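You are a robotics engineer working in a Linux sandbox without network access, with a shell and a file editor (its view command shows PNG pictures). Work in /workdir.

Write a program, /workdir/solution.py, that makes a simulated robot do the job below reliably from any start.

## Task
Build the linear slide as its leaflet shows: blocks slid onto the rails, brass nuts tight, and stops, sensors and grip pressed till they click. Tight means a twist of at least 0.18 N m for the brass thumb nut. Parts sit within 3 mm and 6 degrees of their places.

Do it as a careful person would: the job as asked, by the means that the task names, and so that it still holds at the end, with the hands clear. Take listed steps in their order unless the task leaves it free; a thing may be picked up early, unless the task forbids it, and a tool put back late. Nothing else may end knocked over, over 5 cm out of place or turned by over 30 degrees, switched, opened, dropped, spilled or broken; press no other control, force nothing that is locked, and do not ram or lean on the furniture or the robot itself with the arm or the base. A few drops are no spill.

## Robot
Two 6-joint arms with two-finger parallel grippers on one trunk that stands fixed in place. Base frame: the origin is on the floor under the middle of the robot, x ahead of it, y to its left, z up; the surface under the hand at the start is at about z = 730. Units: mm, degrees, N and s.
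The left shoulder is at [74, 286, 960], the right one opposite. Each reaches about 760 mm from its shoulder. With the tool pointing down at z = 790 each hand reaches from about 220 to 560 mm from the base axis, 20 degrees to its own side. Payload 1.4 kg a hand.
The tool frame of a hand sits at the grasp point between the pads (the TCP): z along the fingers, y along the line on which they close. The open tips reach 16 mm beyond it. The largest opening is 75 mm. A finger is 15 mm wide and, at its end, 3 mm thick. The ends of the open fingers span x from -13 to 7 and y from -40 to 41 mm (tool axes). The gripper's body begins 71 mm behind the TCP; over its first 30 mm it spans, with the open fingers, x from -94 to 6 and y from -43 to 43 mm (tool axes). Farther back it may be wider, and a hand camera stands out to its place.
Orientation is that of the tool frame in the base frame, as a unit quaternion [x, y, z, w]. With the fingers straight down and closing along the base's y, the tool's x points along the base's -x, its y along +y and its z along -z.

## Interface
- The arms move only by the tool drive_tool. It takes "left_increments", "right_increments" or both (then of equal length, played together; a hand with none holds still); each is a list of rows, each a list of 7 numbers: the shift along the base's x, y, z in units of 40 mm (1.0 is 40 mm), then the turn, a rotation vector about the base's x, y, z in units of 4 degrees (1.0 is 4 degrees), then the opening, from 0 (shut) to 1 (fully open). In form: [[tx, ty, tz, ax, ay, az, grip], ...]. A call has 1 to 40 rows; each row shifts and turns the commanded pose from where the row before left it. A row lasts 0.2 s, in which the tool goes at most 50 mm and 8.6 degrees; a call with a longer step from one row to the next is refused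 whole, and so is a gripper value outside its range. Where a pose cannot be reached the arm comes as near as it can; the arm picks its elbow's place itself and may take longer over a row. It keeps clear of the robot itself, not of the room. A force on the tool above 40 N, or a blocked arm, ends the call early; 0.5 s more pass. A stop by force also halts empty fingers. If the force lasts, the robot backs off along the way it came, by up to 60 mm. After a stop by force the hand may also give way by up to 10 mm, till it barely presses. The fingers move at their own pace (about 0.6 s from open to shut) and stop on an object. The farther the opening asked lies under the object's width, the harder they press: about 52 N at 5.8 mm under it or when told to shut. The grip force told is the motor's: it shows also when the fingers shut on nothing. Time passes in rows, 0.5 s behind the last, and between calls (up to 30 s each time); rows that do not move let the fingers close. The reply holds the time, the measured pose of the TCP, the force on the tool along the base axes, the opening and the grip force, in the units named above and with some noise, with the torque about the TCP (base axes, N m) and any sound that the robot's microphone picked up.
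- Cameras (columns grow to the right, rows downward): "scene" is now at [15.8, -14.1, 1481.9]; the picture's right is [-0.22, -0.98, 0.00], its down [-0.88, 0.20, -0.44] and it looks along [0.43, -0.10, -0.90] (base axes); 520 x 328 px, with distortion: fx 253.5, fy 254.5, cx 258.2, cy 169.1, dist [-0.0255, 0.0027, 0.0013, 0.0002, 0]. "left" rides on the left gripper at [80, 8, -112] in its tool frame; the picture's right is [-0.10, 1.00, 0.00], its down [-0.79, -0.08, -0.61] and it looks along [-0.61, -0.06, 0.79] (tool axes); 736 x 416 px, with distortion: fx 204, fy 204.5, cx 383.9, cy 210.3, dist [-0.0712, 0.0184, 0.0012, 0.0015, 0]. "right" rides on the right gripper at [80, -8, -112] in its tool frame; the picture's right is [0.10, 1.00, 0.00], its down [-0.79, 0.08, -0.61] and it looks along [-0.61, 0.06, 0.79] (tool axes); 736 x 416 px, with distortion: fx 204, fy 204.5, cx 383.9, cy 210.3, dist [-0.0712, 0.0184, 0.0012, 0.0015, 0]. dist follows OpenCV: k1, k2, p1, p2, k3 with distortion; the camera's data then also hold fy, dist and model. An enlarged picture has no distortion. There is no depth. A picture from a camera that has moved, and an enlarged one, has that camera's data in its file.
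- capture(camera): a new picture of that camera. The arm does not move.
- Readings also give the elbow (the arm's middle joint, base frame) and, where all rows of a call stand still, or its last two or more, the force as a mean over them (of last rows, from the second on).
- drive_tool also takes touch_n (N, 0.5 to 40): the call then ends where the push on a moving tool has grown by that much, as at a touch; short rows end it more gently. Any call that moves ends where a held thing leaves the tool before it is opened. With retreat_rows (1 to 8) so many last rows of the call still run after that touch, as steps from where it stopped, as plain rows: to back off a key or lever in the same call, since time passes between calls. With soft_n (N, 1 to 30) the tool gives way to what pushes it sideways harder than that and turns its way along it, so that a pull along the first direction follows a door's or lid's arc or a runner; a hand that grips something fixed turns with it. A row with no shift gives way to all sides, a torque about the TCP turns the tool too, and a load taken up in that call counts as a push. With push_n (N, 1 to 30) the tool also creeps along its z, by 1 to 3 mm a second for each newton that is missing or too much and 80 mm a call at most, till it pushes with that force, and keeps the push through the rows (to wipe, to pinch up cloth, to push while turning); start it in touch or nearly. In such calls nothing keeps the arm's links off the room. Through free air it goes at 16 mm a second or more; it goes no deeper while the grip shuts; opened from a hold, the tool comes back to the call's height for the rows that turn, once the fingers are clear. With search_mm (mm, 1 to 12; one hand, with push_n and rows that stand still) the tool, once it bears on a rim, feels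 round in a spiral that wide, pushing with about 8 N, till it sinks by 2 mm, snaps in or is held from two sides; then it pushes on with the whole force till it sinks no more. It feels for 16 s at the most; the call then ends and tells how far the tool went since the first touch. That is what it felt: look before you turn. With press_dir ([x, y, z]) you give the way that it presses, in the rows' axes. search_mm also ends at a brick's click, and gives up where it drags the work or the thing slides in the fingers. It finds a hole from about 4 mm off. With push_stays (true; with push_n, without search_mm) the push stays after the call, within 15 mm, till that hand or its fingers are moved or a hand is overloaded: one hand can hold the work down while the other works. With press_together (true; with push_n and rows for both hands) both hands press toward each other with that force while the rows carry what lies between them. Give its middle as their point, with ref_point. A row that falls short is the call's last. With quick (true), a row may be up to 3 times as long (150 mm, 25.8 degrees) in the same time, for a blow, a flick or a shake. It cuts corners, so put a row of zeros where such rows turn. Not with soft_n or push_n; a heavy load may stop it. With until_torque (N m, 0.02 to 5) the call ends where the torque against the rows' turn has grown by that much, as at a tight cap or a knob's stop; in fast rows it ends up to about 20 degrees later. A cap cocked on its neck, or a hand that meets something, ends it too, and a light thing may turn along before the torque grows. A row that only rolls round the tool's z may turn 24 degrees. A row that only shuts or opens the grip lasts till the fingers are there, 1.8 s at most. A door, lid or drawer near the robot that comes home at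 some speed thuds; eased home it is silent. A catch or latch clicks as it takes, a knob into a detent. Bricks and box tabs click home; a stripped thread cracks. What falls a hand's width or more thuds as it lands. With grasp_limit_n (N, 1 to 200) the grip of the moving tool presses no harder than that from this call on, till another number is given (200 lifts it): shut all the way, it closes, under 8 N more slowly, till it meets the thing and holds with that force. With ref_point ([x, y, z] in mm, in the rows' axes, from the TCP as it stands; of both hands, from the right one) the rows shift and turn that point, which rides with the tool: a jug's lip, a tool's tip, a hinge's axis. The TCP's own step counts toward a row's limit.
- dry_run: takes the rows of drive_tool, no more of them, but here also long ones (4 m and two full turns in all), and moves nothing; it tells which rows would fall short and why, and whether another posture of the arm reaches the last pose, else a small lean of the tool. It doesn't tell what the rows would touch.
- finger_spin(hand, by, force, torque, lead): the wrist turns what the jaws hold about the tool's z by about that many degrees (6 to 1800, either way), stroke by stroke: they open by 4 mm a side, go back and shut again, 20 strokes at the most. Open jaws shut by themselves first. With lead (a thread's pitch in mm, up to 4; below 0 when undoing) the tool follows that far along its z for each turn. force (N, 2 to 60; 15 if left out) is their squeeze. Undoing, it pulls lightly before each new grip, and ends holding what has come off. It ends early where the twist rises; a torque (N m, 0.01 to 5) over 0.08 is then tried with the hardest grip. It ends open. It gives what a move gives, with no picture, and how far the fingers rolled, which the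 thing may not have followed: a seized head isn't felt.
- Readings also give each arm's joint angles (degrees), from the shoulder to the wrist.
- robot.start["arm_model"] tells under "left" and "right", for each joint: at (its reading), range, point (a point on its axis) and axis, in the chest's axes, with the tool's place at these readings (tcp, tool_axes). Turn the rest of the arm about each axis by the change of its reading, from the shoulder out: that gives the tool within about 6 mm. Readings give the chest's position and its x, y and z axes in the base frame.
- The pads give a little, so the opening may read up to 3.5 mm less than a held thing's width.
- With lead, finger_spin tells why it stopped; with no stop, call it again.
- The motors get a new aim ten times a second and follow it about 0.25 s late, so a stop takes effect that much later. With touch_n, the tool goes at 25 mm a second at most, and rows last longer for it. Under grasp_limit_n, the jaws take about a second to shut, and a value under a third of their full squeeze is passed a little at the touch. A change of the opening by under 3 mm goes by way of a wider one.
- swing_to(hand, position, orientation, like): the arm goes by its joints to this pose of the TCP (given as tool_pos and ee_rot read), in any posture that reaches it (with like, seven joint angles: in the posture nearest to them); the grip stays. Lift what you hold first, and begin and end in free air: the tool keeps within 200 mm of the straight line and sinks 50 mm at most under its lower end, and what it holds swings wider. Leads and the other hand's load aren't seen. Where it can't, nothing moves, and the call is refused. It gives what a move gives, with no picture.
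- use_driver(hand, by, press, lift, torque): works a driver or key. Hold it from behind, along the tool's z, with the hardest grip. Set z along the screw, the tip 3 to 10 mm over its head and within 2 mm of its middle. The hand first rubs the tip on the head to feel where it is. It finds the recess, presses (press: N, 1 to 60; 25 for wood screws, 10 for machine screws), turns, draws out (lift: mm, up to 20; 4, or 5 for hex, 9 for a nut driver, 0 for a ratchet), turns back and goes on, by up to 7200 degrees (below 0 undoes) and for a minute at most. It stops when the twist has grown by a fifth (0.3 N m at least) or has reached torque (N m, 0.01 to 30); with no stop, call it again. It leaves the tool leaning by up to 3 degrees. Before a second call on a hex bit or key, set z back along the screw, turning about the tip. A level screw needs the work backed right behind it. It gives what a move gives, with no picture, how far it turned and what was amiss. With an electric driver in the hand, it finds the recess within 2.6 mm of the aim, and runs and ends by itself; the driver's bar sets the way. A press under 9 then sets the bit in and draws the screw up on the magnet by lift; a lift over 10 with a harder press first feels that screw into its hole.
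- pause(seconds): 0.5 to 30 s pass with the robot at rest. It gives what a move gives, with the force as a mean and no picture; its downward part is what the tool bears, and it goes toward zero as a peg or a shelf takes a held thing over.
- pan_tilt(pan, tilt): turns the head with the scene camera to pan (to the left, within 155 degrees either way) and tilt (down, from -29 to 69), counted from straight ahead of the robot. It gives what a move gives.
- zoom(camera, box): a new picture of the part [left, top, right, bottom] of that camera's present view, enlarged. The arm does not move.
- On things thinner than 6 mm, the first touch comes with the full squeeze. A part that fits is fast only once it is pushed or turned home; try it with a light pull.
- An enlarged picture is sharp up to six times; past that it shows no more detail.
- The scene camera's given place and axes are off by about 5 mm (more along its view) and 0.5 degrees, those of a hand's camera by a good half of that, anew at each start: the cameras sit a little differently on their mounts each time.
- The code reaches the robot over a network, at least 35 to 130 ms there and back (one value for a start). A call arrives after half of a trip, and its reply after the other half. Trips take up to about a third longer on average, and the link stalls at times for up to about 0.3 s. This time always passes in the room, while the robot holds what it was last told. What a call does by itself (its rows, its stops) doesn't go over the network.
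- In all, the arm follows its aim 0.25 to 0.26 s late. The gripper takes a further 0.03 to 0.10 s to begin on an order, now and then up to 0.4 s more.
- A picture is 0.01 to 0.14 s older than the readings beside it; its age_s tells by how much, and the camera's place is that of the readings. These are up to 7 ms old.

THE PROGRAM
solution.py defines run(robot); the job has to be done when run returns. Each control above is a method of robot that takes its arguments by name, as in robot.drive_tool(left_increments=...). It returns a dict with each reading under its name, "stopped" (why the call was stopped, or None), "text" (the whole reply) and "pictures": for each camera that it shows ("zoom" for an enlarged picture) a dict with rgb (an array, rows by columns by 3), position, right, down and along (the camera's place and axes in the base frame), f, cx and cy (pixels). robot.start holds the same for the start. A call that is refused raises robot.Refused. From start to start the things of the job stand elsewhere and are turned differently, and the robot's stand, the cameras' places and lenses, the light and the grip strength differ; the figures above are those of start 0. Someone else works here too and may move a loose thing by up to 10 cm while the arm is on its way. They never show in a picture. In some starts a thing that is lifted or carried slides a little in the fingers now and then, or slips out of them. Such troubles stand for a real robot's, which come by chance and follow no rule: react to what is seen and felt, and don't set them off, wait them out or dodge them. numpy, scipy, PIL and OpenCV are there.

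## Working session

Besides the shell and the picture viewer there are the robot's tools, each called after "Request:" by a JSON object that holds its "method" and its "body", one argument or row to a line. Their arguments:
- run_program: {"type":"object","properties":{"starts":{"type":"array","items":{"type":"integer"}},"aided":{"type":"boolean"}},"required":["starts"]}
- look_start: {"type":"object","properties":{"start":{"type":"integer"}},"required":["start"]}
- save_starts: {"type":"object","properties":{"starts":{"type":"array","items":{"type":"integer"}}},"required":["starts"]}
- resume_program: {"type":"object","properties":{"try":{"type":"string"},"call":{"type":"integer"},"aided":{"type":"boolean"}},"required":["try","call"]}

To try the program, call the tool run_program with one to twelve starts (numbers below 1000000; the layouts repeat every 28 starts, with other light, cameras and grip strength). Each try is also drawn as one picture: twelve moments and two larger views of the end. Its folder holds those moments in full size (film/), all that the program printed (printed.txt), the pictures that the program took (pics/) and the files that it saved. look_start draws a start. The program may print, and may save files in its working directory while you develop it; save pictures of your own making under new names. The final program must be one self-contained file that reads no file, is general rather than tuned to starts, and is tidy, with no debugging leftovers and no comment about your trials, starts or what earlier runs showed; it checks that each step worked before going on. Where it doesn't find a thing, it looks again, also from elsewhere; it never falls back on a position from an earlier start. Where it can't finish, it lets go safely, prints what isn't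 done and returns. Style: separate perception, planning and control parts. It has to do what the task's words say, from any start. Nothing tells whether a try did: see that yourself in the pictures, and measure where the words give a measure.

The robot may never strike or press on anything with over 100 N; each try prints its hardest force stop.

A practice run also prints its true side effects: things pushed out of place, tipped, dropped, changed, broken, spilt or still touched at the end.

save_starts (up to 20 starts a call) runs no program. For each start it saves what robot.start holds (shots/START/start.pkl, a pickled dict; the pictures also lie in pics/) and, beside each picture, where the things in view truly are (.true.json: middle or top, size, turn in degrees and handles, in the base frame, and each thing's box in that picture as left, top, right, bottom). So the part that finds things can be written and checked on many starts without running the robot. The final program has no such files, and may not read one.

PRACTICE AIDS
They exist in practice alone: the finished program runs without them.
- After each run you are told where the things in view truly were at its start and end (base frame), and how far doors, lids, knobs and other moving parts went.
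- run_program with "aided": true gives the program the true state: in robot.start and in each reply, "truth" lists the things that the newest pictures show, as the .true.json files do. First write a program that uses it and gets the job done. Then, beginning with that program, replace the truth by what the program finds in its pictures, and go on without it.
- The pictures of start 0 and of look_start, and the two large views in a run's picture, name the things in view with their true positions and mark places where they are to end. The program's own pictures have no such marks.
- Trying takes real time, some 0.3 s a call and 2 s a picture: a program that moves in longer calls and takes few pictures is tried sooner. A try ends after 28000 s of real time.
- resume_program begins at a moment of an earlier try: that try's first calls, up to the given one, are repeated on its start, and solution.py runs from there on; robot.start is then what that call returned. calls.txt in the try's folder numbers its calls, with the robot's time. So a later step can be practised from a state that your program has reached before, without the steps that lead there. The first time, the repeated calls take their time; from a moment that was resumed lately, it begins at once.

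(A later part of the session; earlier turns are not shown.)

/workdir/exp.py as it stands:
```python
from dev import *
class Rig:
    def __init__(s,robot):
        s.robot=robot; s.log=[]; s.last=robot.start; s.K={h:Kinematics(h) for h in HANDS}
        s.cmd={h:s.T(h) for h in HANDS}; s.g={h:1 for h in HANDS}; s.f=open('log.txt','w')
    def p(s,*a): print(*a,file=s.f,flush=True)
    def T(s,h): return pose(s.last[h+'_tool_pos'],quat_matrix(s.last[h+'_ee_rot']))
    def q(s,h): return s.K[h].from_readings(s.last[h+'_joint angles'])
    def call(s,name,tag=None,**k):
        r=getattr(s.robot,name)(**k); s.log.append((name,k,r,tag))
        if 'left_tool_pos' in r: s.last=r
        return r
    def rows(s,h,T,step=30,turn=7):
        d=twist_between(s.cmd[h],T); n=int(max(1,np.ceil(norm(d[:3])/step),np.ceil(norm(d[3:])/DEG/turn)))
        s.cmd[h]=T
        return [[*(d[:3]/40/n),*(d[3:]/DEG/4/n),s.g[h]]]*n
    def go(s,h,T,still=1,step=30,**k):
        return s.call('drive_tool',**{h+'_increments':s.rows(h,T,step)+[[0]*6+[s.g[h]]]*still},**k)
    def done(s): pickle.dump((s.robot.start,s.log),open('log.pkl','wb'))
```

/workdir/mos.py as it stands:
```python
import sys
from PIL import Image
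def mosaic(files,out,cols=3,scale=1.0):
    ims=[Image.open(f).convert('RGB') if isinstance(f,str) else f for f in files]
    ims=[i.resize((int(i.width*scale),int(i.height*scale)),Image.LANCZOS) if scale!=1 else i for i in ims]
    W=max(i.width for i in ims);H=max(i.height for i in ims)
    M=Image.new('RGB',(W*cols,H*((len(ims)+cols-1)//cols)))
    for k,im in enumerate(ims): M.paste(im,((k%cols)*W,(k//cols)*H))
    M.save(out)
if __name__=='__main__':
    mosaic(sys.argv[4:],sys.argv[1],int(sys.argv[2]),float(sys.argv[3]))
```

```bash
cd /workdir; cat src/p4_find.py
```

```text
# ---------------------------------------------------------------------------------------------------
# Perception: finding things
# ---------------------------------------------------------------------------------------------------

MAT_RGB = np.array([92.0, 108.0, 95.0])
ROBOT = Kind("robot", 1, None, 1, Shape().bulk(rectangle(320, 890, 790), rectangle(320, 890, 845)),
             [box(300, 876, 795, 840)] + [drum(49, 840, 1000, 60, a * 300) for a in SIGNS])


class Thing(Body):
    """A thing in the room. A part is fitted once it sits in its place in the slide."""

    def __init__(self, kind, at, score=1.0):
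        super().__init__(kind.shape, at)
        self.kind, self.score, self.fitted = kind, score, False

    @property
    def middle(self):
        return apply(self.pose, self.kind.middle)

    def distance(self, points):
        """Signed distance of points from the thing."""
        local = apply(inv(self.pose), points)
        nearest = np.inf
        for volume in self.kind.volumes:
            beyond = np.abs(local - volume[:3]) - volume[3:6]
            x, y, z = beyond[..., 0], beyond[..., 1], beyond[..., 2]
            flat = np.hypot(np.maximum(x, 0), np.maximum(y, 0)) + np.minimum(np.maximum(x, y), 0) - volume[6]
            nearest = np.minimum(nearest, np.hypot(np.maximum(flat, 0), np.maximum(z, 0))
                                 + np.minimum(np.maximum(flat, z), 0))
        return nearest


class World:
    """What is known of the room."""

    def __init__(self):
        self.robot = Thing(ROBOT, np.eye(4))
        self.bed = self.holder = self.leaflet = self.outline = None
        self.parts = []

    def things(self, without=None):
        return [t for t in (self.bed, self.holder, self.leaflet, *self.parts) if t is not None and t is not without]

    def loose(self, kind=None):
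        return [part for part in self.parts if not part.fitted and kind in (None, part.kind)]

    def fitted(self, kind=None):
        return [part for part in self.parts if part.fitted and kind in (None, part.kind)]

    def missing(self, kind):
        return kind.count - sum(thing.kind is kind for thing in self.things())

    def on_mat(self, point):
        """How far a point lies within the mat's outline."""
        return cv2.pointPolygonTest(self.outline, (float(point[0]), float(point[1])), True)

    def ground(self, point):
        """The height of the firm, flat surface at a place."""
        level = MAT_Z
        for thing in (self.bed, self.holder, *self.fitted(TABLE)):
            if thing is not None and thing.distance(np.r_[point[:2], thing.middle[2]]) < 0:
                level = max(level, thing.middle[2] + thing.kind.volumes[0][5])
        return level


def stitch(wide, tiles, box_, zoom):
    """One large view of a box of a wide view, from enlarged tiles of it."""
    size = (int((box_[2] - box_[0]) * zoom), int((box_[3] - box_[1]) * zoom))
    focal, centre = wide.focal[0] * zoom, (wide.centre - box_[:2]) * zoom
    grid = np.stack(np.meshgrid(np.arange(size[0]), np.arange(size[1])), -1).astype(np.float32)
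    rays = np.dstack([(grid - centre) / focal, np.ones(size[::-1])]) * 1000
    coarse = cv2.remap(wide.rgb, wide.pixels(rays).astype(np.float32), None, cv2.INTER_LINEAR).astype(np.float32)
    total, weight = coarse * 1e-3, np.full(size[::-1], 1e-3, np.float32)
    to_rays = np.linalg.inv([[focal, 0, centre[0]], [0, focal, centre[1]], [0, 0, 1]])
    for tile in tiles:
        lens = np.array([[tile.focal[0], 0, tile.centre[0]], [0, tile.focal[1], tile.centre[1]], [0, 0, 1]])
        warp = lens @ tile.told[:3, :3].T @ wide.told[:3, :3] @ to_rays
        ramps = [np.minimum(np.arange(n), np.arange(n)[::-1]).clip(1, 20) - 1.0 for n in (tile.height, tile.width)]
        image, share = (cv2.warpPerspective(a.astype(np.float32), warp, size, flags=mode | cv2.WARP_INVERSE_MAP)
                        for a, mode in ((tile.rgb, cv2.INTER_CUBIC), (np.outer(*ramps), cv2.INTER_LINEAR)))
        if np.any(share > 0):
            total += image * share[..., None] * np.median(coarse[share > 0] / (image[share > 0] + 0.5))
            weight += share
    right, down, along, position = wide.told[:3].T
    return View({"rgb": np.clip(total / weight[..., None], 0, 255), "f": focal, "cx": centre[0], "cy": centre[1],
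                 "right": right, "down": down, "along": along, "position": position})


def colour_masks(view):
    """Classes of colour, judged against the green mat so that light and colour cast do not matter."""
    image = cv2.GaussianBlur(view.rgb.astype(np.float32), (0, 0), 0.8) + 2
    r, g, b = np.moveaxis(image, 2, 0)
    greenish = (g > 1.08 * r) & (g > 1.04 * b) & (g < 1.4 * r) & (g > 55)
    if greenish.mean() > 0.02:
        r, g, b = np.moveaxis(image * (MAT_RGB / np.median(image[greenish], 0)).astype(np.float32), 2, 0)
    level = (r + g + b) / MAT_RGB.sum()
    return {"red": (r > 1.55 * g) & (r > 1.55 * b) & (g < 1.45 * b),
            "yellow": (g > 1.45 * b) & (r > 0.95 * g) & (r < 1.55 * g) & (g - b > 1.2 * (r - g)),
            "wood": (r > 1.17 * g) & (r < 1.6 * g) & (g > 1.2 * b) & (g - b < 1.6 * (r - g)),
            "blue": (b > 1.6 * r) & (b > 1.3 * g),
            "green": (g > 1.45 * r) & (g > 1.35 * b),
            "light": (r > 1.25 * MAT_RGB[0]) & (g < 1.11 * r) & (r < 1.12 * b),
            "white": r > 1.75 * MAT_RGB[0],
            "dark": (level < 0.72) & (g < 1.06 * b) & (b < 1.45 * r) & (r < 1.3 * g) | (level < 0.4),
            "mat": (g > 1.08 * r) & (g > 1.06 * b) & (g < 1.45 * r) & (level > 0.5)}


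def blobs(mask, least):
    """The pixels of each patch of a mask with at least so many of them, the largest first."""
    _, labels, stats, _ = cv2.connectedComponentsWithStats(mask.astype(np.uint8), connectivity=4)
    for i in np.argsort(-stats[1:, 4]) + 1:
        x, y, w, h, area = stats[i]
        if area >= least:
            yield np.argwhere(labels[y:y + h, x:x + w] == i)[:, ::-1] + (x, y)


def fill(image, pixels, value):
    hull = cv2.convexHull(np.round(np.clip(pixels, -3000, 5000) * 16).astype(np.int32))
    cv2.fillConvexPoly(image, hull, value, shift=4)


def silhouette(view, body):
    image = np.zeros((view.height, view.width), np.uint8)
    for corners, _ in body.shape.patches:
        fill(image, view.project(apply(body.pose, corners)), 1)
    return cv2.dilate(image, np.ones((5, 5))) > 0


def coarse_spots(view):
    """The points of the mat's plane, or points far off, at every sixth pixel."""
    grid = np.stack(np.meshgrid(np.arange(0, view.width, 6), np.arange(0, view.height, 6)), -1) + 2.5
    rays, eye = unit(view.rays(grid)), view.pose[:3, 3]
    return (eye + rays * (MAT_Z - eye[2]) / np.minimum(rays[:, 2:], -0.03)).reshape(*grid.shape[:2], 3)


def hidden_by(view, bodies):
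    """Where bodies, which may reach behind the camera, hide the mat."""
    spots = coarse_spots(view)
    hidden = np.zeros(spots.shape[:2], np.uint8)
    for body in bodies:
        back = inv(body.pose)
        hidden |= body.shape.hides(apply(back, view.pose[:3, 3]), apply(back, spots.reshape(-1, 3)),
                                   body.blur).reshape(hidden.shape)
    return cv2.resize(hidden * 255, None, fx=6, fy=6)[:view.height, :view.width] > 0


def mat_outline(view):
    """The mat's outline on the floor plan, from the large green patches of a view."""
    mask = cv2.morphologyEx(colour_masks(view)["mat"].astype(np.uint8), cv2.MORPH_OPEN, np.ones((5, 5)))
    found = list(blobs(mask, 0.08 * max(mask.sum(), 2000)))
    if not found:
        return None
    spots = view.on_level(np.vstack(found)[::7], MAT_Z)[:, :2]
    under_robot = spots[spots[:, 0] < 215] - (70, 0)
    return cv2.convexHull(np.vstack([spots, under_robot]).astype(np.float32))


def over_mat(view, world, margin):
    """Where a view looks at the mat, at least a margin inside of its outline."""
    spots = coarse_spots(view)
    inside = np.array([[world.on_mat(spot) for spot in row] for row in spots], np.float32)
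    return cv2.resize(inside, None, fx=6, fy=6)[:view.height, :view.width] > margin


def find_leaflet(view, world):
    """The leaflet's board, by the line on which the largest white patch over the mat stands."""
    over, masks = over_mat(view, world, 5), colour_masks(view)
    pale = (view.rgb[..., 2] > 1.3 * np.median(view.rgb[masks["mat"]][:, 2])) & ~masks["mat"]
    for pixels in blobs(pale & over, 0.04 * over.sum()):
        spots = view.on_level(pixels[::3], MAT_Z)[:, :2]
        spots = spots[np.argsort(spots[:, 0])]
        foot = spots[np.unique(np.round(spots[:, 1] / 4), return_index=True)[1]]
        lines = [(a, unit(b - a)) for a, b in zip(foot, foot[25:])]
        near = [np.abs((foot - a) @ (d[1], -d[0])) < 3 for a, d in lines]
        if near and max(n.sum() for n in near) > 45:
            foot = foot[max(near, key=np.sum)]
            along, width = foot[0] - foot[-1], norm(foot[0] - foot[-1]) + 12
            shape = Shape().bulk(rectangle(width, 10, 0, y=2), rectangle(width, 10, 290, y=95))
            kind = Kind("leaflet", 1, None, 1, shape, [box(width, 200, 0, 90, y=100), box(width, 180, 90, 290, y=110)])
            return Thing(kind, flat_pose(*(foot[0] + foot[-1]) / 2, MAT_Z, math.atan2(along[1], along[0])))
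    return None


class Finder:
    """Explains the coloured patches of a view by things that rest on the mat or on the bed."""

    def __init__(self, view, world, known, screens=()):
        self.view, self.world, self.masks = view, world, colour_masks(view)
        self.masks["light"] &= self.masks["white"] | over_mat(view, world, 0)
        self.others = [body for body in (world.robot, world.leaflet, *screens) if body is not None]
        self.unknown = hidden_by(view, self.others)
        for mask in self.masks.values():
            mask &= ~self.unknown
        for thing in known:
            if thing is not world.leaflet and thing.in_view(view):
                self._account_for(thing)

    def _account_for(self, thing):
        covered = silhouette(self.view, thing)
        for colour in (thing.kind.colour, "light", "dark")[:1 if thing.kind is BED else 3]:
            self.masks[colour] &= ~covered
        if thing.kind.size < 100:
            self.unknown |= covered
        self.others.append(thing)

    def find(self, wanted):
        """The best things of each kind, up to the numbers wanted."""
        found = []
        for colour in dict.fromkeys(kind.colour for kind, count in wanted.items() if count > 0):
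            kinds = [kind for kind in wanted if kind.colour == colour]
            for pixels in itertools.islice(blobs(self.masks[colour], 20), 25):
                for _ in range(4):
                    pixels = pixels[self.masks[colour][pixels[:, 1], pixels[:, 0]]]
                    thing = self._explain(pixels, kinds) if len(pixels) >= 20 else None
                    if thing is None:
                        break
                    found.append(thing)
                    self._account_for(thing)
        found.sort(key=lambda thing: -thing.score)
        return [thing for kind, count in wanted.items() for thing in [t for t in found if t.kind is kind][:count]]

    def _explain(self, pixels, kinds):
        view = self.view
        pixel = pixels[np.argmin(np.sum((pixels - pixels.mean(0)) ** 2, 1))]
        spot = view.on_level([pixel], MAT_Z + 20)[0]
        if self.world.on_mat(spot) < -45:
            return None
        area = len(pixels) / view.scale_at(spot) ** 2
        things = []
        for kind in kinds:
            if not 1.2 * kind.size < area < 3 * kind.size ** 2:
                continue
            for rest in kind.rests:
                guesses = []
                for yaw in self._yaws(kind, rest, pixels):
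                    at = self._placed(kind, rest, yaw, pixel)
                    score, _, shift = self._match(kind, at, 0.55)
                    guesses.append((score, self._placed(kind, rest, yaw, pixel + shift)))
                guesses.sort(key=lambda guess: -guess[0])
                things += [Thing(kind, at, score) for score, at in guesses[:2] if score > 0.3]
        floor = max([thing.score for thing in things], default=0) - 0.25
        things = [self._refined(thing) for thing in things if thing.score > floor]
        best = max(things, key=lambda thing: thing.score, default=None)
        return best if best is not None and best.score > 0.66 and self.world.on_mat(best.middle) > -30 else None

    def _yaws(self, kind, rest, pixels):
        upright = abs(rest[2, 2]) > 0.99
        if upright and kind.folds == 0:
            return [0.0]
        period = 360 // kind.folds if upright else 360
        if kind.size < 100:
            return np.arange(0, period, 20) * DEG
        spots = self.view.on_level(cv2.convexHull(pixels.astype(np.int32)), MAT_Z + 12)[:, :2]
        return (cv2.minAreaRect(spots.astype(np.float32))[2] + np.arange(0, period, 90)) * DEG

    def _placed(self, kind, rest, yaw, pixel):
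        """The resting pose whose middle shows at a pixel."""
        height, level = apply(rest, kind.middle)[2], MAT_Z
        if kind.size < 180:
            for rise in (47.0, BED_TOP):
                spot = self.view.on_level([pixel], MAT_Z + rise + height)[0]
                if abs(self.world.ground(spot) - MAT_Z - rise) < 6:
                    level = self.world.ground(spot)
                    break
        if kind is STOP and rest[2, 2] > 0.9 and self.world.holder is not None:
            hanging = MAT_Z + HOLDER_TOP - PIN_LENGTH
            if self.world.holder.distance(self.view.on_level([pixel], hanging + height)[0] - 15 * UP) < 11:
                level = hanging
        spot = self.view.on_level([pixel], level + height)[0]
        return flat_pose(spot[0], spot[1], level, yaw) @ rest

    def _match(self, kind, at, reach):
        """Agreement of a kind's colour pattern with the view, its share in sight, and its best shift in pixels."""
        view, middle = self.view, apply(at, kind.middle)
        size = kind.size * view.scale_at(middle)
        shrink = min(1.5, (50 if kind.size < 100 else 130) / size)
        half, pad = int(0.75 * size * shrink) + 5, int(reach * size * shrink)
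        centre, to_camera = view.project(middle), inv(view.pose) @ at
        patches = [(apply(to_camera, corners), tint) for corners, tint in kind.shape.patches]
        paint = np.zeros((2 * half + 1,) * 2, np.uint8)
        for local, tint in sorted(patches, key=lambda patch: (patch[1] != 0, -norm(patch[0].mean(0)))):
            fill(paint, (view.pixels(local) - centre) * shrink + half, tint + 2)
        sure = cv2.erode((paint == 3).astype(np.float32), np.ones((3, 3)))
        ring = cv2.dilate((paint > 0).astype(np.float32), np.ones((7, 7))) * (paint == 0)
        other = cv2.erode((paint == 1).astype(np.float32), np.ones((2, 2)))
        pattern = (sure / (sure.sum() + 1) - 0.6 * ring / (ring.sum() + 1) - 0.4 * other / (other.sum() + 25))
        window = np.array([[shrink, 0, half + pad - centre[0] * shrink], [0, shrink, half + pad - centre[1] * shrink]])
        x, y = np.clip(centre - (half + pad) / shrink - 2, 0, (view.width - 2, view.height - 2)).astype(int)
        crop = np.s_[y:y + int(2 * (half + pad) / shrink) + 6, x:x + int(2 * (half + pad) / shrink) + 6]
        window[:, 2] += (x * shrink, y * shrink)
        signs = np.where(self.masks[kind.colour][crop], 1, self.unknown[crop] - 1.0).astype(np.float32)
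        signs = cv2.warpAffine(signs, window, (2 * (half + pad) + 1,) * 2)
        _, score, _, (x, y) = cv2.minMaxLoc(cv2.matchTemplate(signs, pattern, cv2.TM_CCORR))
        known = signs[y:y + len(paint), x:x + len(paint)] != 0
        weight = max(np.abs(pattern)[known].sum(), 0.6 * np.abs(pattern).sum())
        return score / weight, sure[known].sum() / (sure.sum() + 1), np.array([x - pad, y - pad]) / shrink

    def _refined(self, guess):
        kind, upright = guess.kind, tilt_of(guess.pose) < 0.1
        cov = slack((1.5 + kind.size / 60,) * 2 + (0,), (0, 0, 9 if kind.size < 100 else 2))
        fit = locate(self.view, [guess], self.others, guess.middle, cov)
        at = fit.motion @ guess.pose
        agreement, share, _ = self._match(kind, at, 0)
        doubt = 0 if upright else 0.015 if kind is STOP else 0.06
        return Thing(kind, at, (agreement + fit.support) / 2 - doubt - max(0.65 - share, 0))


def bar_reads_forward(view, at):
    """Above 0 if the scale bar's figures, its darkest marks, lie on the side of its -y."""
    across = np.arange(-5.5, 5.6, 0.5)
    grid = np.stack(np.meshgrid(np.arange(-52, 52, 0.5), across, [14.0]), -1)[:, :, 0]
    face = cv2.remap(view.rgb, view.project(apply(at, grid)).astype(np.float32), None, cv2.INTER_LINEAR).mean(2)
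    darkness = np.percentile(face, 90, axis=1) - np.percentile(face, 15, axis=1)
    return -float(darkness @ np.sign(across) / (darkness.sum() + 1e-6))


def read_layout(view, world):
    """Finds the bed, the leaflet and the holder, and corrects the view's pose so that the bed lies flat."""
    world.leaflet = find_leaflet(view, world)
    beds = Finder(view, world, world.things()).find({BED: 1})
    if not beds:
        return False
    ways = [Thing(BED, beds[0].pose @ pose(R=rot_z(yaw))) for yaw in (0, math.pi)]
    fits = [locate(view, [bed], [], bed.middle, slack((4, 3, 7), (0.5, 0.5, 1))) for bed in ways]
    bed, fit = max(zip(ways, fits), key=lambda pair: pair[1].support)
    seen = fit.motion @ bed.pose
    world.bed = Thing(BED, flat_pose(seen[0, 3], seen[1, 3], MAT_Z, yaw_of(seen)))
    view.pose = world.bed.pose @ inv(seen) @ view.pose
    world.leaflet = find_leaflet(view, world)
    world.holder = next(iter(Finder(view, world, world.things()).find({HOLDER: 1})), None)
    return True
```

```bash
cd /workdir; cat src/p5_arm.py src/p6_eyes.py
```

```text
# ---------------------------------------------------------------------------------------------------
# Control: one soft arm
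# ---------------------------------------------------------------------------------------------------

class Trouble(Exception):
    """A step did not go as planned."""


class Slipped(Trouble):
    """The part has left the fingers."""


class Calibration:
    """A Kalman filter that learns from pictures where the tool truly is for given joint readings."""

    OFFSET, BACKLASH, SAG, TOOL, BASE = np.s_[0:6], np.s_[6:12], np.s_[12:15], np.s_[15:21], np.s_[21:27]
    PLAY, DRIFT, PASSING = np.s_[27:33], np.s_[33:36], np.s_[27:36]
    SPREAD = np.r_[np.r_[1.2, 1.6, 2, 3, 2.5, 3, [0.07] * 6, 0.6, 0.6, 0.8] * DEG, [0.8] * 3, [0.4 * DEG] * 3,
                   6, 6, 1.5, np.r_[0.15, 0.15, 0.6, 0.12, 0.05, 0.05, 0.15, 0.15, 0.15] * DEG, [0.6] * 3]

    def __init__(self, kinematics):
        self.kinematics = kinematics
        self.state, self.cov = np.zeros(36), np.diag(self.SPREAD ** 2)
        self.state[self.BACKLASH] = -np.array([0.18, 0.06, 0.02, 0.08, 0.05, 0.06]) * DEG
        self.side = np.zeros(6)

    def _loads(self, q):
        T, points, axes = self.kinematics.chain(q)
        return np.cross(axes[1:4], apply(T, (-44, 0, -100)) - points[1:4])[:, 2] / (-450, -280, -140)

    def _bent(self, q):
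        x = self.state
        bent = q + x[self.OFFSET] + x[self.BACKLASH] * self.side + x[self.PLAY]
        bent[1:4] += x[self.SAG] * self._loads(q)
        return bent

    def pose(self, q):
        x = self.state
        T = self.kinematics.forward(self._bent(q)) @ nudged(np.eye(4), x[self.TOOL])
        return shifted(nudged(np.eye(4), x[self.BASE]) @ T, x[self.DRIFT])

    def jacobian(self, q, at=(0, 0, 0)):
        return self.kinematics.jacobian(self._bent(q), at)

    def joints(self, T):
        """The readings at which the tool truly has a pose."""
        x = self.state
        bare = inv(nudged(np.eye(4), x[self.BASE])) @ shifted(T, -x[self.DRIFT]) @ inv(nudged(np.eye(4), x[self.TOOL]))
        q = bent = self.kinematics.inverse(bare)[0]
        for _ in range(2):
            q = q + bent - self._bent(q)
        return q

    def moved(self, by):
        self.side = np.clip(self.side + by / (0.2 * DEG), -1, 1)
        kept = np.ones(36)
        kept[self.PASSING] = 0.98 * math.exp(-norm(by) / (20 * DEG))
        self.state = self.state * kept
        self.cov = self.cov * np.outer(kept, kept) + np.diag((1 - kept ** 2) * self.SPREAD ** 2)

    def rates(self, q, point):
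        """The twist about a point that each state gives to the tool."""
        T = self.pose(q)
        J = self.jacobian(q, apply(inv(T), point))

        def lever(origin):
            return np.block([[np.eye(3), np.cross(np.eye(3), point - origin).T], [np.zeros((3, 3)), np.eye(3)]])

        return np.hstack([J, J * self.side, J[:, 1:4] * self._loads(q), lever(T[:3, 3]) @ np.kron(np.eye(2), T[:3, :3]),
                          lever(np.zeros(3)), J, np.eye(6)[:, :3]])

    def learn(self, rates, expected, twist, left):
        """Takes in a measured twist whose covariance has shrunk from expected to left."""
        gain = self.cov @ rates.T @ np.linalg.inv(expected)
        self.state = self.state + gain @ twist
        self.cov = self.cov - gain @ (expected - left) @ gain.T
        self.cov = (self.cov + self.cov.T) / 2


class Arm:
    """Moves an arm joint by joint. A joint stays put until its aim leads it by enough to overcome its friction."""

    STIFFNESS = np.array([80, 80, 80, 10, 10, 10]) * 1000.0
    LEAST_STEP = np.array([0.1, 0.12, 0.15, 0.03, 0.04, 0.1]) * DEG
    LEADS = np.array([[-0.45, -1.9, -1.05, -0.95, -0.75, -0.85], [0.45, 1.35, 1.05, 0.95, 0.75, 0.85]]) * DEG

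    def __init__(self, robot, hand):
        self.robot, self.hand, self.side = robot, hand, 1 if hand == "left" else -1
        self.kinematics = Kinematics(hand)
        self.calibration = Calibration(self.kinematics)
        self.leads = self.LEADS.copy()
        self.opening = self.width = robot.start[hand + "_gripper_width"]
        self.q = self._joints_in(robot.start)
        self.command = self.kinematics.forward(self.q)
        self.lens = View(robot.start["pictures"][hand])
        self.told_mount = inv(self.command) @ self.lens.told
        self.mount = self.told_mount.copy()
        self.held = self.in_hand = None
        self.heard = ""

    @property
    def pose(self):
        return self.calibration.pose(self.q)

    def _joints_in(self, reply):
        """The joint readings, made finer by the reading of the tool's pose."""
        q = self.kinematics.from_readings(reply[self.hand + "_joint angles"])
        read = pose(reply[self.hand + "_tool_pos"], quat_matrix(reply[self.hand + "_ee_rot"]))
        weights = 1 / np.r_[[0.1] * 3, [0.05 * DEG] * 3, [0.03 * DEG] * 6]
        rates = np.vstack([self.kinematics.jacobian(q), np.eye(6)]) * weights[:, None]
        misses = np.r_[twist_between(self.kinematics.forward(q), read), np.zeros(6)] * weights
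        return q + np.linalg.lstsq(rates, misses, rcond=None)[0]

    def arrive(self, q):
        self.calibration.moved(q - self.q)
        self.q = q
        self.carry_along()

    def carry_along(self):
        if self.held is not None:
            self.held.pose = self.pose @ self.in_hand

    def bracing(self, q, force=(0, 0, 0), torque=(0, 0, 0)):
        """How far the aims must lead for the pinch to give a force in N and a torque in N mm, and bear its load."""
        load = UP * (self.held.kind.weight if self.held is not None else 0)
        return self.kinematics.jacobian(q, PINCH).T @ np.r_[force + load, torque] / self.STIFFNESS

    def lead(self, ways):
        """The lead for joints that go up (1), go down (-1) or rest (0)."""
        return self.leads.mean(0) + np.asarray(ways) * (self.leads[1] - self.leads[0]) / 2

    def resting_aim(self):
        return self.q + self.lead(0) + self.bracing(self.q)

    def play(self, aims, openings=None):
        """Sends joint aims, one to a row, as rows of tool increments."""
        rows = []
        for aim, self.opening in zip(aims, np.broadcast_to(self.opening if openings is None else openings, len(aims))):
            goal = self.kinematics.forward(aim)
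            step = twist_between(self.command, goal)
            count = math.ceil(max(norm(step[:3]) / 49, norm(step[3:]) / (8.5 * DEG), 1))
            row = np.r_[step[:3] / 40 / count, step[3:] / (4 * DEG) / count, min(self.opening / FULL_OPENING, 1)]
            rows += [row.tolist()] * count
            self.command = goal
        for first in range(0, len(rows), 40):
            reply = self.robot.drive_tool(**{self.hand + "_increments": rows[first:first + 40]})
            self.arrive(self._joints_in(reply))
            self.width = reply[self.hand + "_gripper_width"]
            self.heard += reply["text"]
            if reply["stopped"] or "is now the measured" in reply["text"]:
                self.command = self.kinematics.forward(self.q)
            if self.held is not None and self.width < 1.5:
                raise Slipped(f"the {self.held.kind.name} slipped out of the fingers")
            if reply["stopped"]:
                raise Trouble(f"the {self.hand} arm was stopped: {reply['stopped']}")

    def timed(self, path, pace):
        """Points of a joint path, at most pace mm apart and closer near its ends."""
        poses = [self.kinematics.forward(q) for q in path]
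        steps = np.array([twist_between(a, b) for a, b in zip(poses, poses[1:])])
        lengths = np.maximum(np.linalg.norm(steps[:, :3], axis=1) / pace,
                             np.linalg.norm(steps[:, 3:], axis=1) / (min(pace / 2, 7.5) * DEG))
        marks = np.r_[0, np.cumsum(lengths + 1e-9)]
        shares = [0.6, 0.2] if marks[-1] < 0.8 else [0.45] + [1.0] * math.ceil(marks[-1] - 1.2) + [0.55, 0.2]
        at = np.cumsum(shares) / sum(shares) * marks[-1]
        return np.column_stack([np.interp(at, marks, column) for column in np.transpose(path)])

    def follow(self, path, pace=12.0, opening=None, free=True, force=(0, 0, 0)):
        """Goes along a joint path, and in free air learns from where it ends how much lead each joint needs."""
        start = self.q
        path = np.vstack([start, path])
        idle = np.abs(path - start).max(0) < self.LEAST_STEP
        path[:, idle] = start[idle]
        ways, run, aims, last = np.zeros(6), np.zeros(6), [], start
        for q in self.timed(path, pace):
            step, last = q - last, q
            ways = np.where(np.abs(step) > np.where(ways == 0, 0, 0.03 * DEG), np.sign(step), ways)
            run = np.where(run * ways < 0, 0, run) + step
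            aims.append(q + self.lead(ways) + self.bracing(q, force))
        self.arrive(last - run)
        self.play(aims + aims[-1:], opening)
        note("follow", self.hand[0], "run", run / DEG, "miss", (last - self.q) / DEG, "lead", self.lead(ways) / DEG, "q", self.q / DEG, pace, free, self.held and self.held.kind.name, level=1)  # dev
        if free:
            miss = np.clip(last - self.q, -0.8 * DEG, 0.8 * DEG)
            for row, way in enumerate(SIGNS):
                self.leads[row] += np.where(ways == way, 0.4, 0.1 * np.abs(ways)) * miss * (1 if pace < 20 else 0.5)

    def line(self, goal, start=None):
        """The joint path along a straight line."""
        start = self.pose if start is None else start
        count = int(apart(start, goal) / 8) + 1
        return [self.calibration.joints(between(start, goal, (i + 1) / count)) for i in range(count)]

    def glide(self, goal, **manner):
        self.follow(self.line(goal), **manner)

    def wrist_step(self, miss, at, along, yaw_matters):
        """The wrist's turn that removes a miss of a tool point, as far as it lies across a direction."""
        across = np.eye(3) - np.outer(along, along)
        weights = np.zeros((6, 6))
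        weights[:3, :3] = across / 0.15
        weights[3:, 3:] = np.diag([1 / 1.5, 1 / 1.5, 1 / (0.15 if yaw_matters else 1.0)]) / DEG
        J = self.calibration.jacobian(self.q, at)
        step = np.r_[0, 0, 0, np.linalg.lstsq(weights @ J[:, 3:], weights @ miss, rcond=None)[0]]
        return step, miss - J @ step

    def sinking_way(self, at):
        """The direction in which a tool point sinks when only the shoulder turns."""
        return unit(self.calibration.jacobian(self.q, at)[:3, 1])

    def sink(self, goal, wiggle=0.0):
        """Lowers the tool by the shoulder; the other joints follow late, so that the first mm go the sinking way."""
        start, aims = self.q, []
        level = shifted(self.pose, goal[:3, 3] - self.pose[:3, 3])
        for q in self.timed([start] + self.line(level), 4.0):
            aims.append(q + self.lead((0, 1, 0, 0, 0, 0)) + self.bracing(q))
        swirl = [aims[-1] + np.r_[0, 0, 0, math.cos(a), math.sin(a), 0] * wiggle * (0.5 + a / 25)
                 for a in np.arange(0, 12.6, 0.9) if wiggle]
        self.play(aims + swirl + aims[-1:])

    def press(self, force, hold=2):
        """Builds up a force along the vertical, holds it and takes it off again."""
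        rest = self.resting_aim()
        full = self.q + self.lead((0, np.sign(force), 0, 0, 0, 0)) + self.bracing(self.q, -UP * force)
        ramp = np.linspace(0, 1, int(abs(force) / 5) + 3)[1:]
        self.play([rest + share * (full - rest) for share in (*ramp, *[1] * hold, 0.6, 0.25)])

    def set_fingers(self, opening):
        self.play([self.resting_aim()] * 3, [self.opening, opening, opening])


# ---------------------------------------------------------------------------------------------------
# Perception: taking pictures and keeping the world up to date
# ---------------------------------------------------------------------------------------------------

def zoom_box(lens, centre, zoom):
    half = np.array([lens.width, lens.height]) / zoom / 2
    centre = np.clip(centre, half, (lens.width, lens.height) - half)
    return [int(v) for v in (*(centre - half), *(centre + half))]


class Eyes:
    def __init__(self, robot, world):
        self.robot, self.world = robot, world

    def _picture(self, camera, box_=None):
        if box_ is None:
            return View(self.robot.capture(camera=camera)["pictures"][camera])
        return View(self.robot.zoom(camera=camera, box=box_)["pictures"]["zoom"])

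    def overview(self, pan=0.0, tilt=58.0, zoom=3.8):
        """A sharp view of the whole mat from the head, or None if there is no mat in sight."""
        world = self.world
        self.robot.pan_tilt(pan=pan, tilt=tilt)
        wide = self._picture("scene")
        if world.bed is None:
            world.outline = mat_outline(wide)
        if world.outline is None:
            return None
        pixels = wide.project(np.c_[world.outline[:, 0], np.full(len(world.outline), MAT_Z)])
        size = np.array([wide.width, wide.height])
        low, high = np.maximum(pixels.min(0) - (14, 0), 0), np.minimum(pixels.max(0) + (14, 4), size)
        half = size / zoom / 2
        centres = [np.linspace(a + h, b - h, max(math.ceil((b - a - 5) / (2 * h - 5)), 1))
                   for a, b, h in zip(low, high, half)]
        tiles = [self._picture("scene", zoom_box(wide, centre, zoom)) for centre in itertools.product(*centres)]
        return stitch(wide, tiles, np.r_[low, high], zoom)

    def survey(self, pan=0.0, tilt=58.0):
        """Finds the loose parts anew from the head. Those that the robot hides are taken to be where they were."""
        world, view = self.world, self.overview(pan, tilt)
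        if view is None or (world.bed is None and not read_layout(view, world)):
            return
        fixed = [world.bed, *world.fitted()]
        fit = locate(view, fixed[:1], fixed[1:], world.bed.middle, slack(6, (0.4, 0.4, 1)))
        if fit.good():
            view.pose = inv(fit.motion) @ view.pose
        hidden = [part for part in world.loose() if part.middle[0] < 235]
        world.parts = world.fitted()
        world.parts += Finder(view, world, world.things()).find({kind: world.missing(kind) for kind in PART_KINDS})
        for part in hidden:
            if world.missing(part.kind) and all(norm(p.middle - part.middle) > 20 for p in world.loose(part.kind)):
                world.parts.append(part)
        self._read_bar(view)
        dump("survey", view, world)  # dev

    def _read_bar(self, view):
        for bar in self.world.loose(BAR):
            if view.inside(view.project(bar.middle)) and bar_reads_forward(view, bar.pose) < 0:
                bar.pose = bar.pose @ pose(R=rot_z(math.pi))

    def look(self, arm, at=None, span=None):
        """A view from a hand: the whole picture, or one that is span mm high at a point."""
        box_ = None
        if at is not None:
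            lens = arm.lens
            lens.pose = arm.pose @ arm.mount
            box_ = zoom_box(lens, lens.project(at), np.clip(lens.height / (span * lens.scale_at(at)), 1.3, 5))
        view = self._picture(arm.hand, box_)
        arm.arrive(arm.q + np.linalg.solve(arm.kinematics.jacobian(arm.q), twist_between(
            arm.kinematics.forward(arm.q), view.told @ inv(arm.told_mount))))
        view.pose = arm.pose @ arm.mount
        return view

    def _around(self, arm, things):
        others = [thing for thing in self.world.things() if thing not in things]
        return [Body(gripper_shape(round(arm.width)), arm.pose, 1.5), self.world.robot, *others]

    def find_fingers(self, arm):
        """Learns where the camera sits on the hand from how it sees the open fingers."""
        view = self.look(arm, apply(arm.pose, (0, 0, 0)), 75)
        fingers = Body(gripper_shape(round(arm.width, 1)), arm.pose)
        fit = locate(view, [fingers], [], arm.pose[:3, 3], slack(2.5, 0.2))
        note("fingers", arm.hand, fit.support, fit.count, arm.pose[:3, :3].T @ fit.twist[:3])  # dev
        if fit.good(0.5):
            arm.mount = inv(arm.pose) @ inv(fit.motion) @ view.pose
        return fit.good(0.7)

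    def observe(self, arm, view, things, own=np.zeros((6, 6)), least=0.6):
        """Fits things to a hand's view. The misfit is shared out between the arm and, by their own slack, them."""
        about = np.mean([thing.middle for thing in things], 0)
        rates = arm.calibration.rates(arm.q, about)
        expected = rates @ arm.calibration.cov @ rates.T + own + slack(0.03, 0.01)
        fit = locate(view, things, self._around(arm, things), about, expected)
        note("  see", things[0].kind.name, len(things), "%.2f %d" % (fit.support, fit.count), fit.twist[:3], fit.twist[3:] / DEG, level=1)  # dev
        if not fit.good(least) or fit.twist @ np.linalg.solve(expected, fit.twist) > 60:
            return False
        arm.calibration.learn(rates, expected, -fit.twist, fit.cov)
        arm.carry_along()
        view.pose = arm.pose @ arm.mount
        if own.any():
            twist = own @ np.linalg.solve(expected, fit.twist)
            for thing in things:
                thing.pose = motion_about(about, twist) @ thing.pose
        return True

    def orient(self, arm):
        """The first look from a hand, whose pose may be some degrees off."""
        view, world = self.look(arm), self.world
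        things = world.things(world.leaflet)
        about = world.bed.middle
        rates = arm.calibration.rates(arm.q, about)
        expected = rates @ arm.calibration.cov @ rates.T
        fits = []
        for roll in (0, -3, 3, -6, 6):
            first = motion_about(view.pose[:3, 3], np.r_[0, 0, 0, view.pose[:3, 2] * roll * DEG])
            fit = locate(view, [thing.moved(first) for thing in things], self._around(arm, things), about, expected)
            fits.append((fit.support, twist_between(pose(about), fit.motion @ first @ pose(about))))
            if fit.support > 0.75:
                break
        support, twist = max(fits, key=lambda pair: pair[0])
        note("orient", arm.hand, [round(f[0], 2) for f in fits], twist[:3], twist[3:] / DEG)  # dev
        if support < 0.5:
            return False
        arm.calibration.learn(rates, expected, -twist, expected * 0.03)
        view.pose = arm.pose @ arm.mount
        return self.observe(arm, view, [world.bed])

    def see_held(self, arm, view, loose=1.0):
        """Measures how the held part sits in the fingers."""
        part = arm.held
        about = apply(arm.pose, PINCH)
        cov = slack(np.array([1.5, 0.5, 1.5]) * loose, np.array([0.7, 3, 1.0]) * loose, arm.pose)
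        spin = np.r_[0, 0, 0, part.pose[:3, 2]]
        if part.kind.folds == 0:
            cov = cov - 0.99 * np.outer(cov @ spin, cov @ spin) / (spin @ cov @ spin)
        elif part.kind is TABLE or arm.width < 8:
            cov = cov + np.outer(spin, spin) * (3 * DEG) ** 2
        fit = locate(view, [part], self._around(arm, [part]), about, cov)
        note("  held", part.kind.name, "%.2f %d" % (fit.support, fit.count), fit.twist[:3] @ arm.pose[:3, :3], fit.twist[3:] @ arm.pose[:3, :3] / DEG, level=1)  # dev
        if fit.good(0.62, 15):
            part.pose = fit.motion @ part.pose
            arm.in_hand = inv(arm.pose) @ part.pose
            return True
        return loose < 3 and self.see_held(arm, view, 3.5)

    def search(self, arm, view):
        """Looks in a hand's view for parts that are missing."""
        world = self.world
        finder = Finder(view, world, world.things(), self._around(arm, [])[:1])
        found = finder.find({kind: world.missing(kind) for kind in PART_KINDS})
        world.parts += found
        if any(part.kind is BAR for part in found):
            self._read_bar(view)
        note("search", arm.hand, [brief(t) for t in found])  # dev
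        return found
```

```bash
cd /workdir; cat dev.py ed.py b10.py; cat solution.py; ls runs | tr '\n' ' '; ls tmp
```

```text
import json,pickle,sys,glob,os,time
from PIL import Image
for f in sorted(glob.glob('/workdir/src/p*.py')): exec(compile(open(f).read(),f,'exec'))
np.set_printoptions(precision=2,suppress=True,linewidth=170)
def load_pic(png):
    d=json.load(open(png[:-4]+'.json')); d['rgb']=np.array(Image.open(png).convert('RGB')); return d
def save(im,name='m'): Image.fromarray(im).save(f'/workdir/tmp/{name}.png')
def overlay(v,bodies,others=(),k=1,im=None,col=(255,0,255),sp=4):
    if im is None: im=cv2.resize(v.rgb,None,fx=k,fy=k,interpolation=cv2.INTER_CUBIC)
    p,t,w=edge_samples(v,bodies,others,sp)
    for x,y in (v.project(p)+.5)*k-.5: cv2.circle(im,(int(round(x)),int(round(y))),0 if k==1 else 1,col,-1)
    return im
def brief(t): return '%s(%d,%d,%d|%d,%d|%.2f)'%(t.kind.name[:6],*t.middle,round(yaw_of(t.pose)/DEG),round(tilt_of(t.pose)/DEG),t.score)
def note(*a,level=0): print(*a)
def dump(*a): pass
import glob
def rep(old,new,count=1):
    hits=[f for f in sorted(glob.glob('/workdir/src/p*.py')) if old in open(f).read()]
    n=sum(open(f).read().count(old) for f in hits)
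    if n!=count: print('!!! %d matches for: %s'%(n,old[:70])); return
    for f in hits: s=open(f).read(); open(f,'w').write(s.replace(old,new))
def cut(start,end,new):
    hits=[f for f in sorted(glob.glob('/workdir/src/p*.py')) if start in open(f).read()]
    assert len(hits)==1,(start,hits); s=open(hits[0]).read(); assert s.count(start)==1,start
    a=s.index(start); b=s.index(end,a+len(start)) if end else len(s); open(hits[0],'w').write(s[:a]+new+s[b:])
from dev import *
from mos import mosaic
ims=[];X=[];Y=[];own=[]
class Fake:
    def capture(s,camera): return s.c
    def zoom(s,camera,box): return s.z
W={}
for i in map(int,sys.argv[1:]):
    s,L=pickle.load(open(f'runs/011_start{i}/log.pkl','rb'))
    R=lambda tag:[r for n,k,r,t in L if isinstance(t,str) and t==tag]
    P=lambda tag:[View(list(r['pictures'].values())[0]) for r in R(tag)]
    wide=P('wide')[0];w=World();w.outline=mat_outline(wide)
    px=wide.project(np.c_[w.outline[:,0],np.full(len(w.outline),MAT_Z)])
    v=stitch(wide,P('tile'),np.r_[px.min(0)-16,px.max(0)+16],3.5)
    read_layout(v,w);w.parts=Finder(v,w,w.things()).find({k:k.count for k in PART_KINDS})
    print('==',i,{k.name:w.missing(k) for k in PART_KINDS if w.missing(k)},*[brief(t) for t in w.parts if t.score<.8 or tilt_of(t.pose)>.1],[round(bar_reads_forward(v,b.pose),2) for b in w.loose(BAR)])
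    f=Fake();f.start=s;e=Eyes(f,w);D=[r for n,k,r,t in L if n=='drive_tool'];e._read_bar(v)
    out=[];globals()['note']=None;import dev;dev.note=lambda *a,level=0:out.append(a)
    for j,h in enumerate(HANDS):
        a=Arm(f,h);T0=a.command;a.arrive(a._joints_in(D[1]));f.c=R('near')[j];f.z=R('own')[j]
        X.append(rotvec(TOOL_DOWN@T0[:3,:3]));Y.append(rotvec(tool_rotation(0,-15*DEG).T@a.kinematics.forward(a.q)[:3,:3]))
        e.find_fingers(a);v=e.look(a,np.zeros(3),50);v.pose=a.mount.copy();own.append(v)
        if len(ims)<2: ims.append(Image.fromarray(overlay(v,[Body(gripper_shape(75),np.eye(4))])))
        t0=time.time();ok=e.orient(a);v=e.look(a);fo=e.search(a,v)
        print('  ',h[0],'fing %.2f'%out[0][2],out[1][2],out[2][3] if ok else None,[brief(t) for t in fo],'%.1f'%(time.time()-t0));out.clear()
        if len(ims)<4: ims.append(Image.fromarray(overlay(v,w.things(),e._around(a,w.things()),sp=2)))
    W[i]=(w.outline,[(t.kind.name,t.pose,t.kind.volumes[0][3]*2) for t in w.things()])
pickle.dump(W,open('tmp/worlds.pkl','wb'))
for v in own: v._slopes={}
pickle.dump(own,open('tmp/own.pkl','wb'))
mosaic(ims,'tmp/m.png',2);X=np.array(X)/DEG;Y=np.array(Y)/DEG
print(X.std(0),[np.polyfit(X[:,k],Y[:,k],1) for k in range(3)])
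import sys; sys.path.insert(0,'/workdir')
from exp import *
def both(g,goal):
    d={h:twist_between(g.cmd[h],goal[h]) for h in HANDS}
    n=int(max(max(np.ceil(norm(v[:3])/35),np.ceil(norm(v[3:])/DEG/7)) for v in d.values()))
    g.cmd.update(goal)
    return g.call('drive_tool',**{h+'_increments':[[*(d[h][:3]/40/n),*(d[h][3:]/DEG/4/n),1]]*n+[[0]*6+[1]] for h in HANDS})
def run(robot):
    g=Rig(robot); t0=time.time()
    both(g,{h:pose([200,s*550,1000],tool_rotation(s*30*DEG)) for h,s in(('left',1),('right',-1))})
    g.call('pan_tilt',pan=0,tilt=58)
    g.call('capture','wide',camera='scene')
    for top in(75,165):
        for left in((110,250) if top==75 else (50,175,300)):
            g.call('zoom','tile',camera='scene',box=[left,top,left+174,top+110])
    both(g,{h:pose([280,s*230,900],tool_rotation(0,-15*DEG)) for h,s in(('left',1),('right',-1))})
    for h in HANDS:
        g.call('capture','near',camera=h)
        g.call('zoom','own',camera=h,box=[290,160,480,267])
    rng=np.random.default_rng(int(abs(robot.start['left_tool_pos'][1])*10))
    h='right';K=g.K[h];n=0
    while n<25:
        T=pose([330,rng.uniform(-450,120),rng.choice([745,745,790,850])],tool_rotation(rng.uniform(-60,130)*DEG,rng.uniform(-35,35)*DEG,rng.choice([0,0,1])*rng.uniform(-30,30)*DEG))
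        if K.inverse(T,5,.05) is None or K.inverse(shifted(T,[-150,0,0])) is None: continue
        d=twist_between(g.cmd[h],T);n+=1
        g.call('dry_run',T,right_increments=[[*(d[:3]/40),*(d[3:]/DEG/4),1]]+[[-5/40,0,0,0,0,0,1]]*38)
    g.p(time.time()-t0,t0)
    g.done()
002_start1 003_start0 004_start1 004_start2 004_start3 004_start4 004_start5 004_start6 005_start0 005_start8 006_start0 007_start0 007_start8 008_start0 008_start1 008_start8 010_start0 010_start12 011_start0 011_start1 011_start10 011_start11 011_start2 011_start3 011_start4 011_start5 011_start6 011_start7 011_start8 011_start9 cal.pkl
dry.pkl
groups.pkl
leaf.png
m.png
own.pkl
parts.png
worlds.pkl
```

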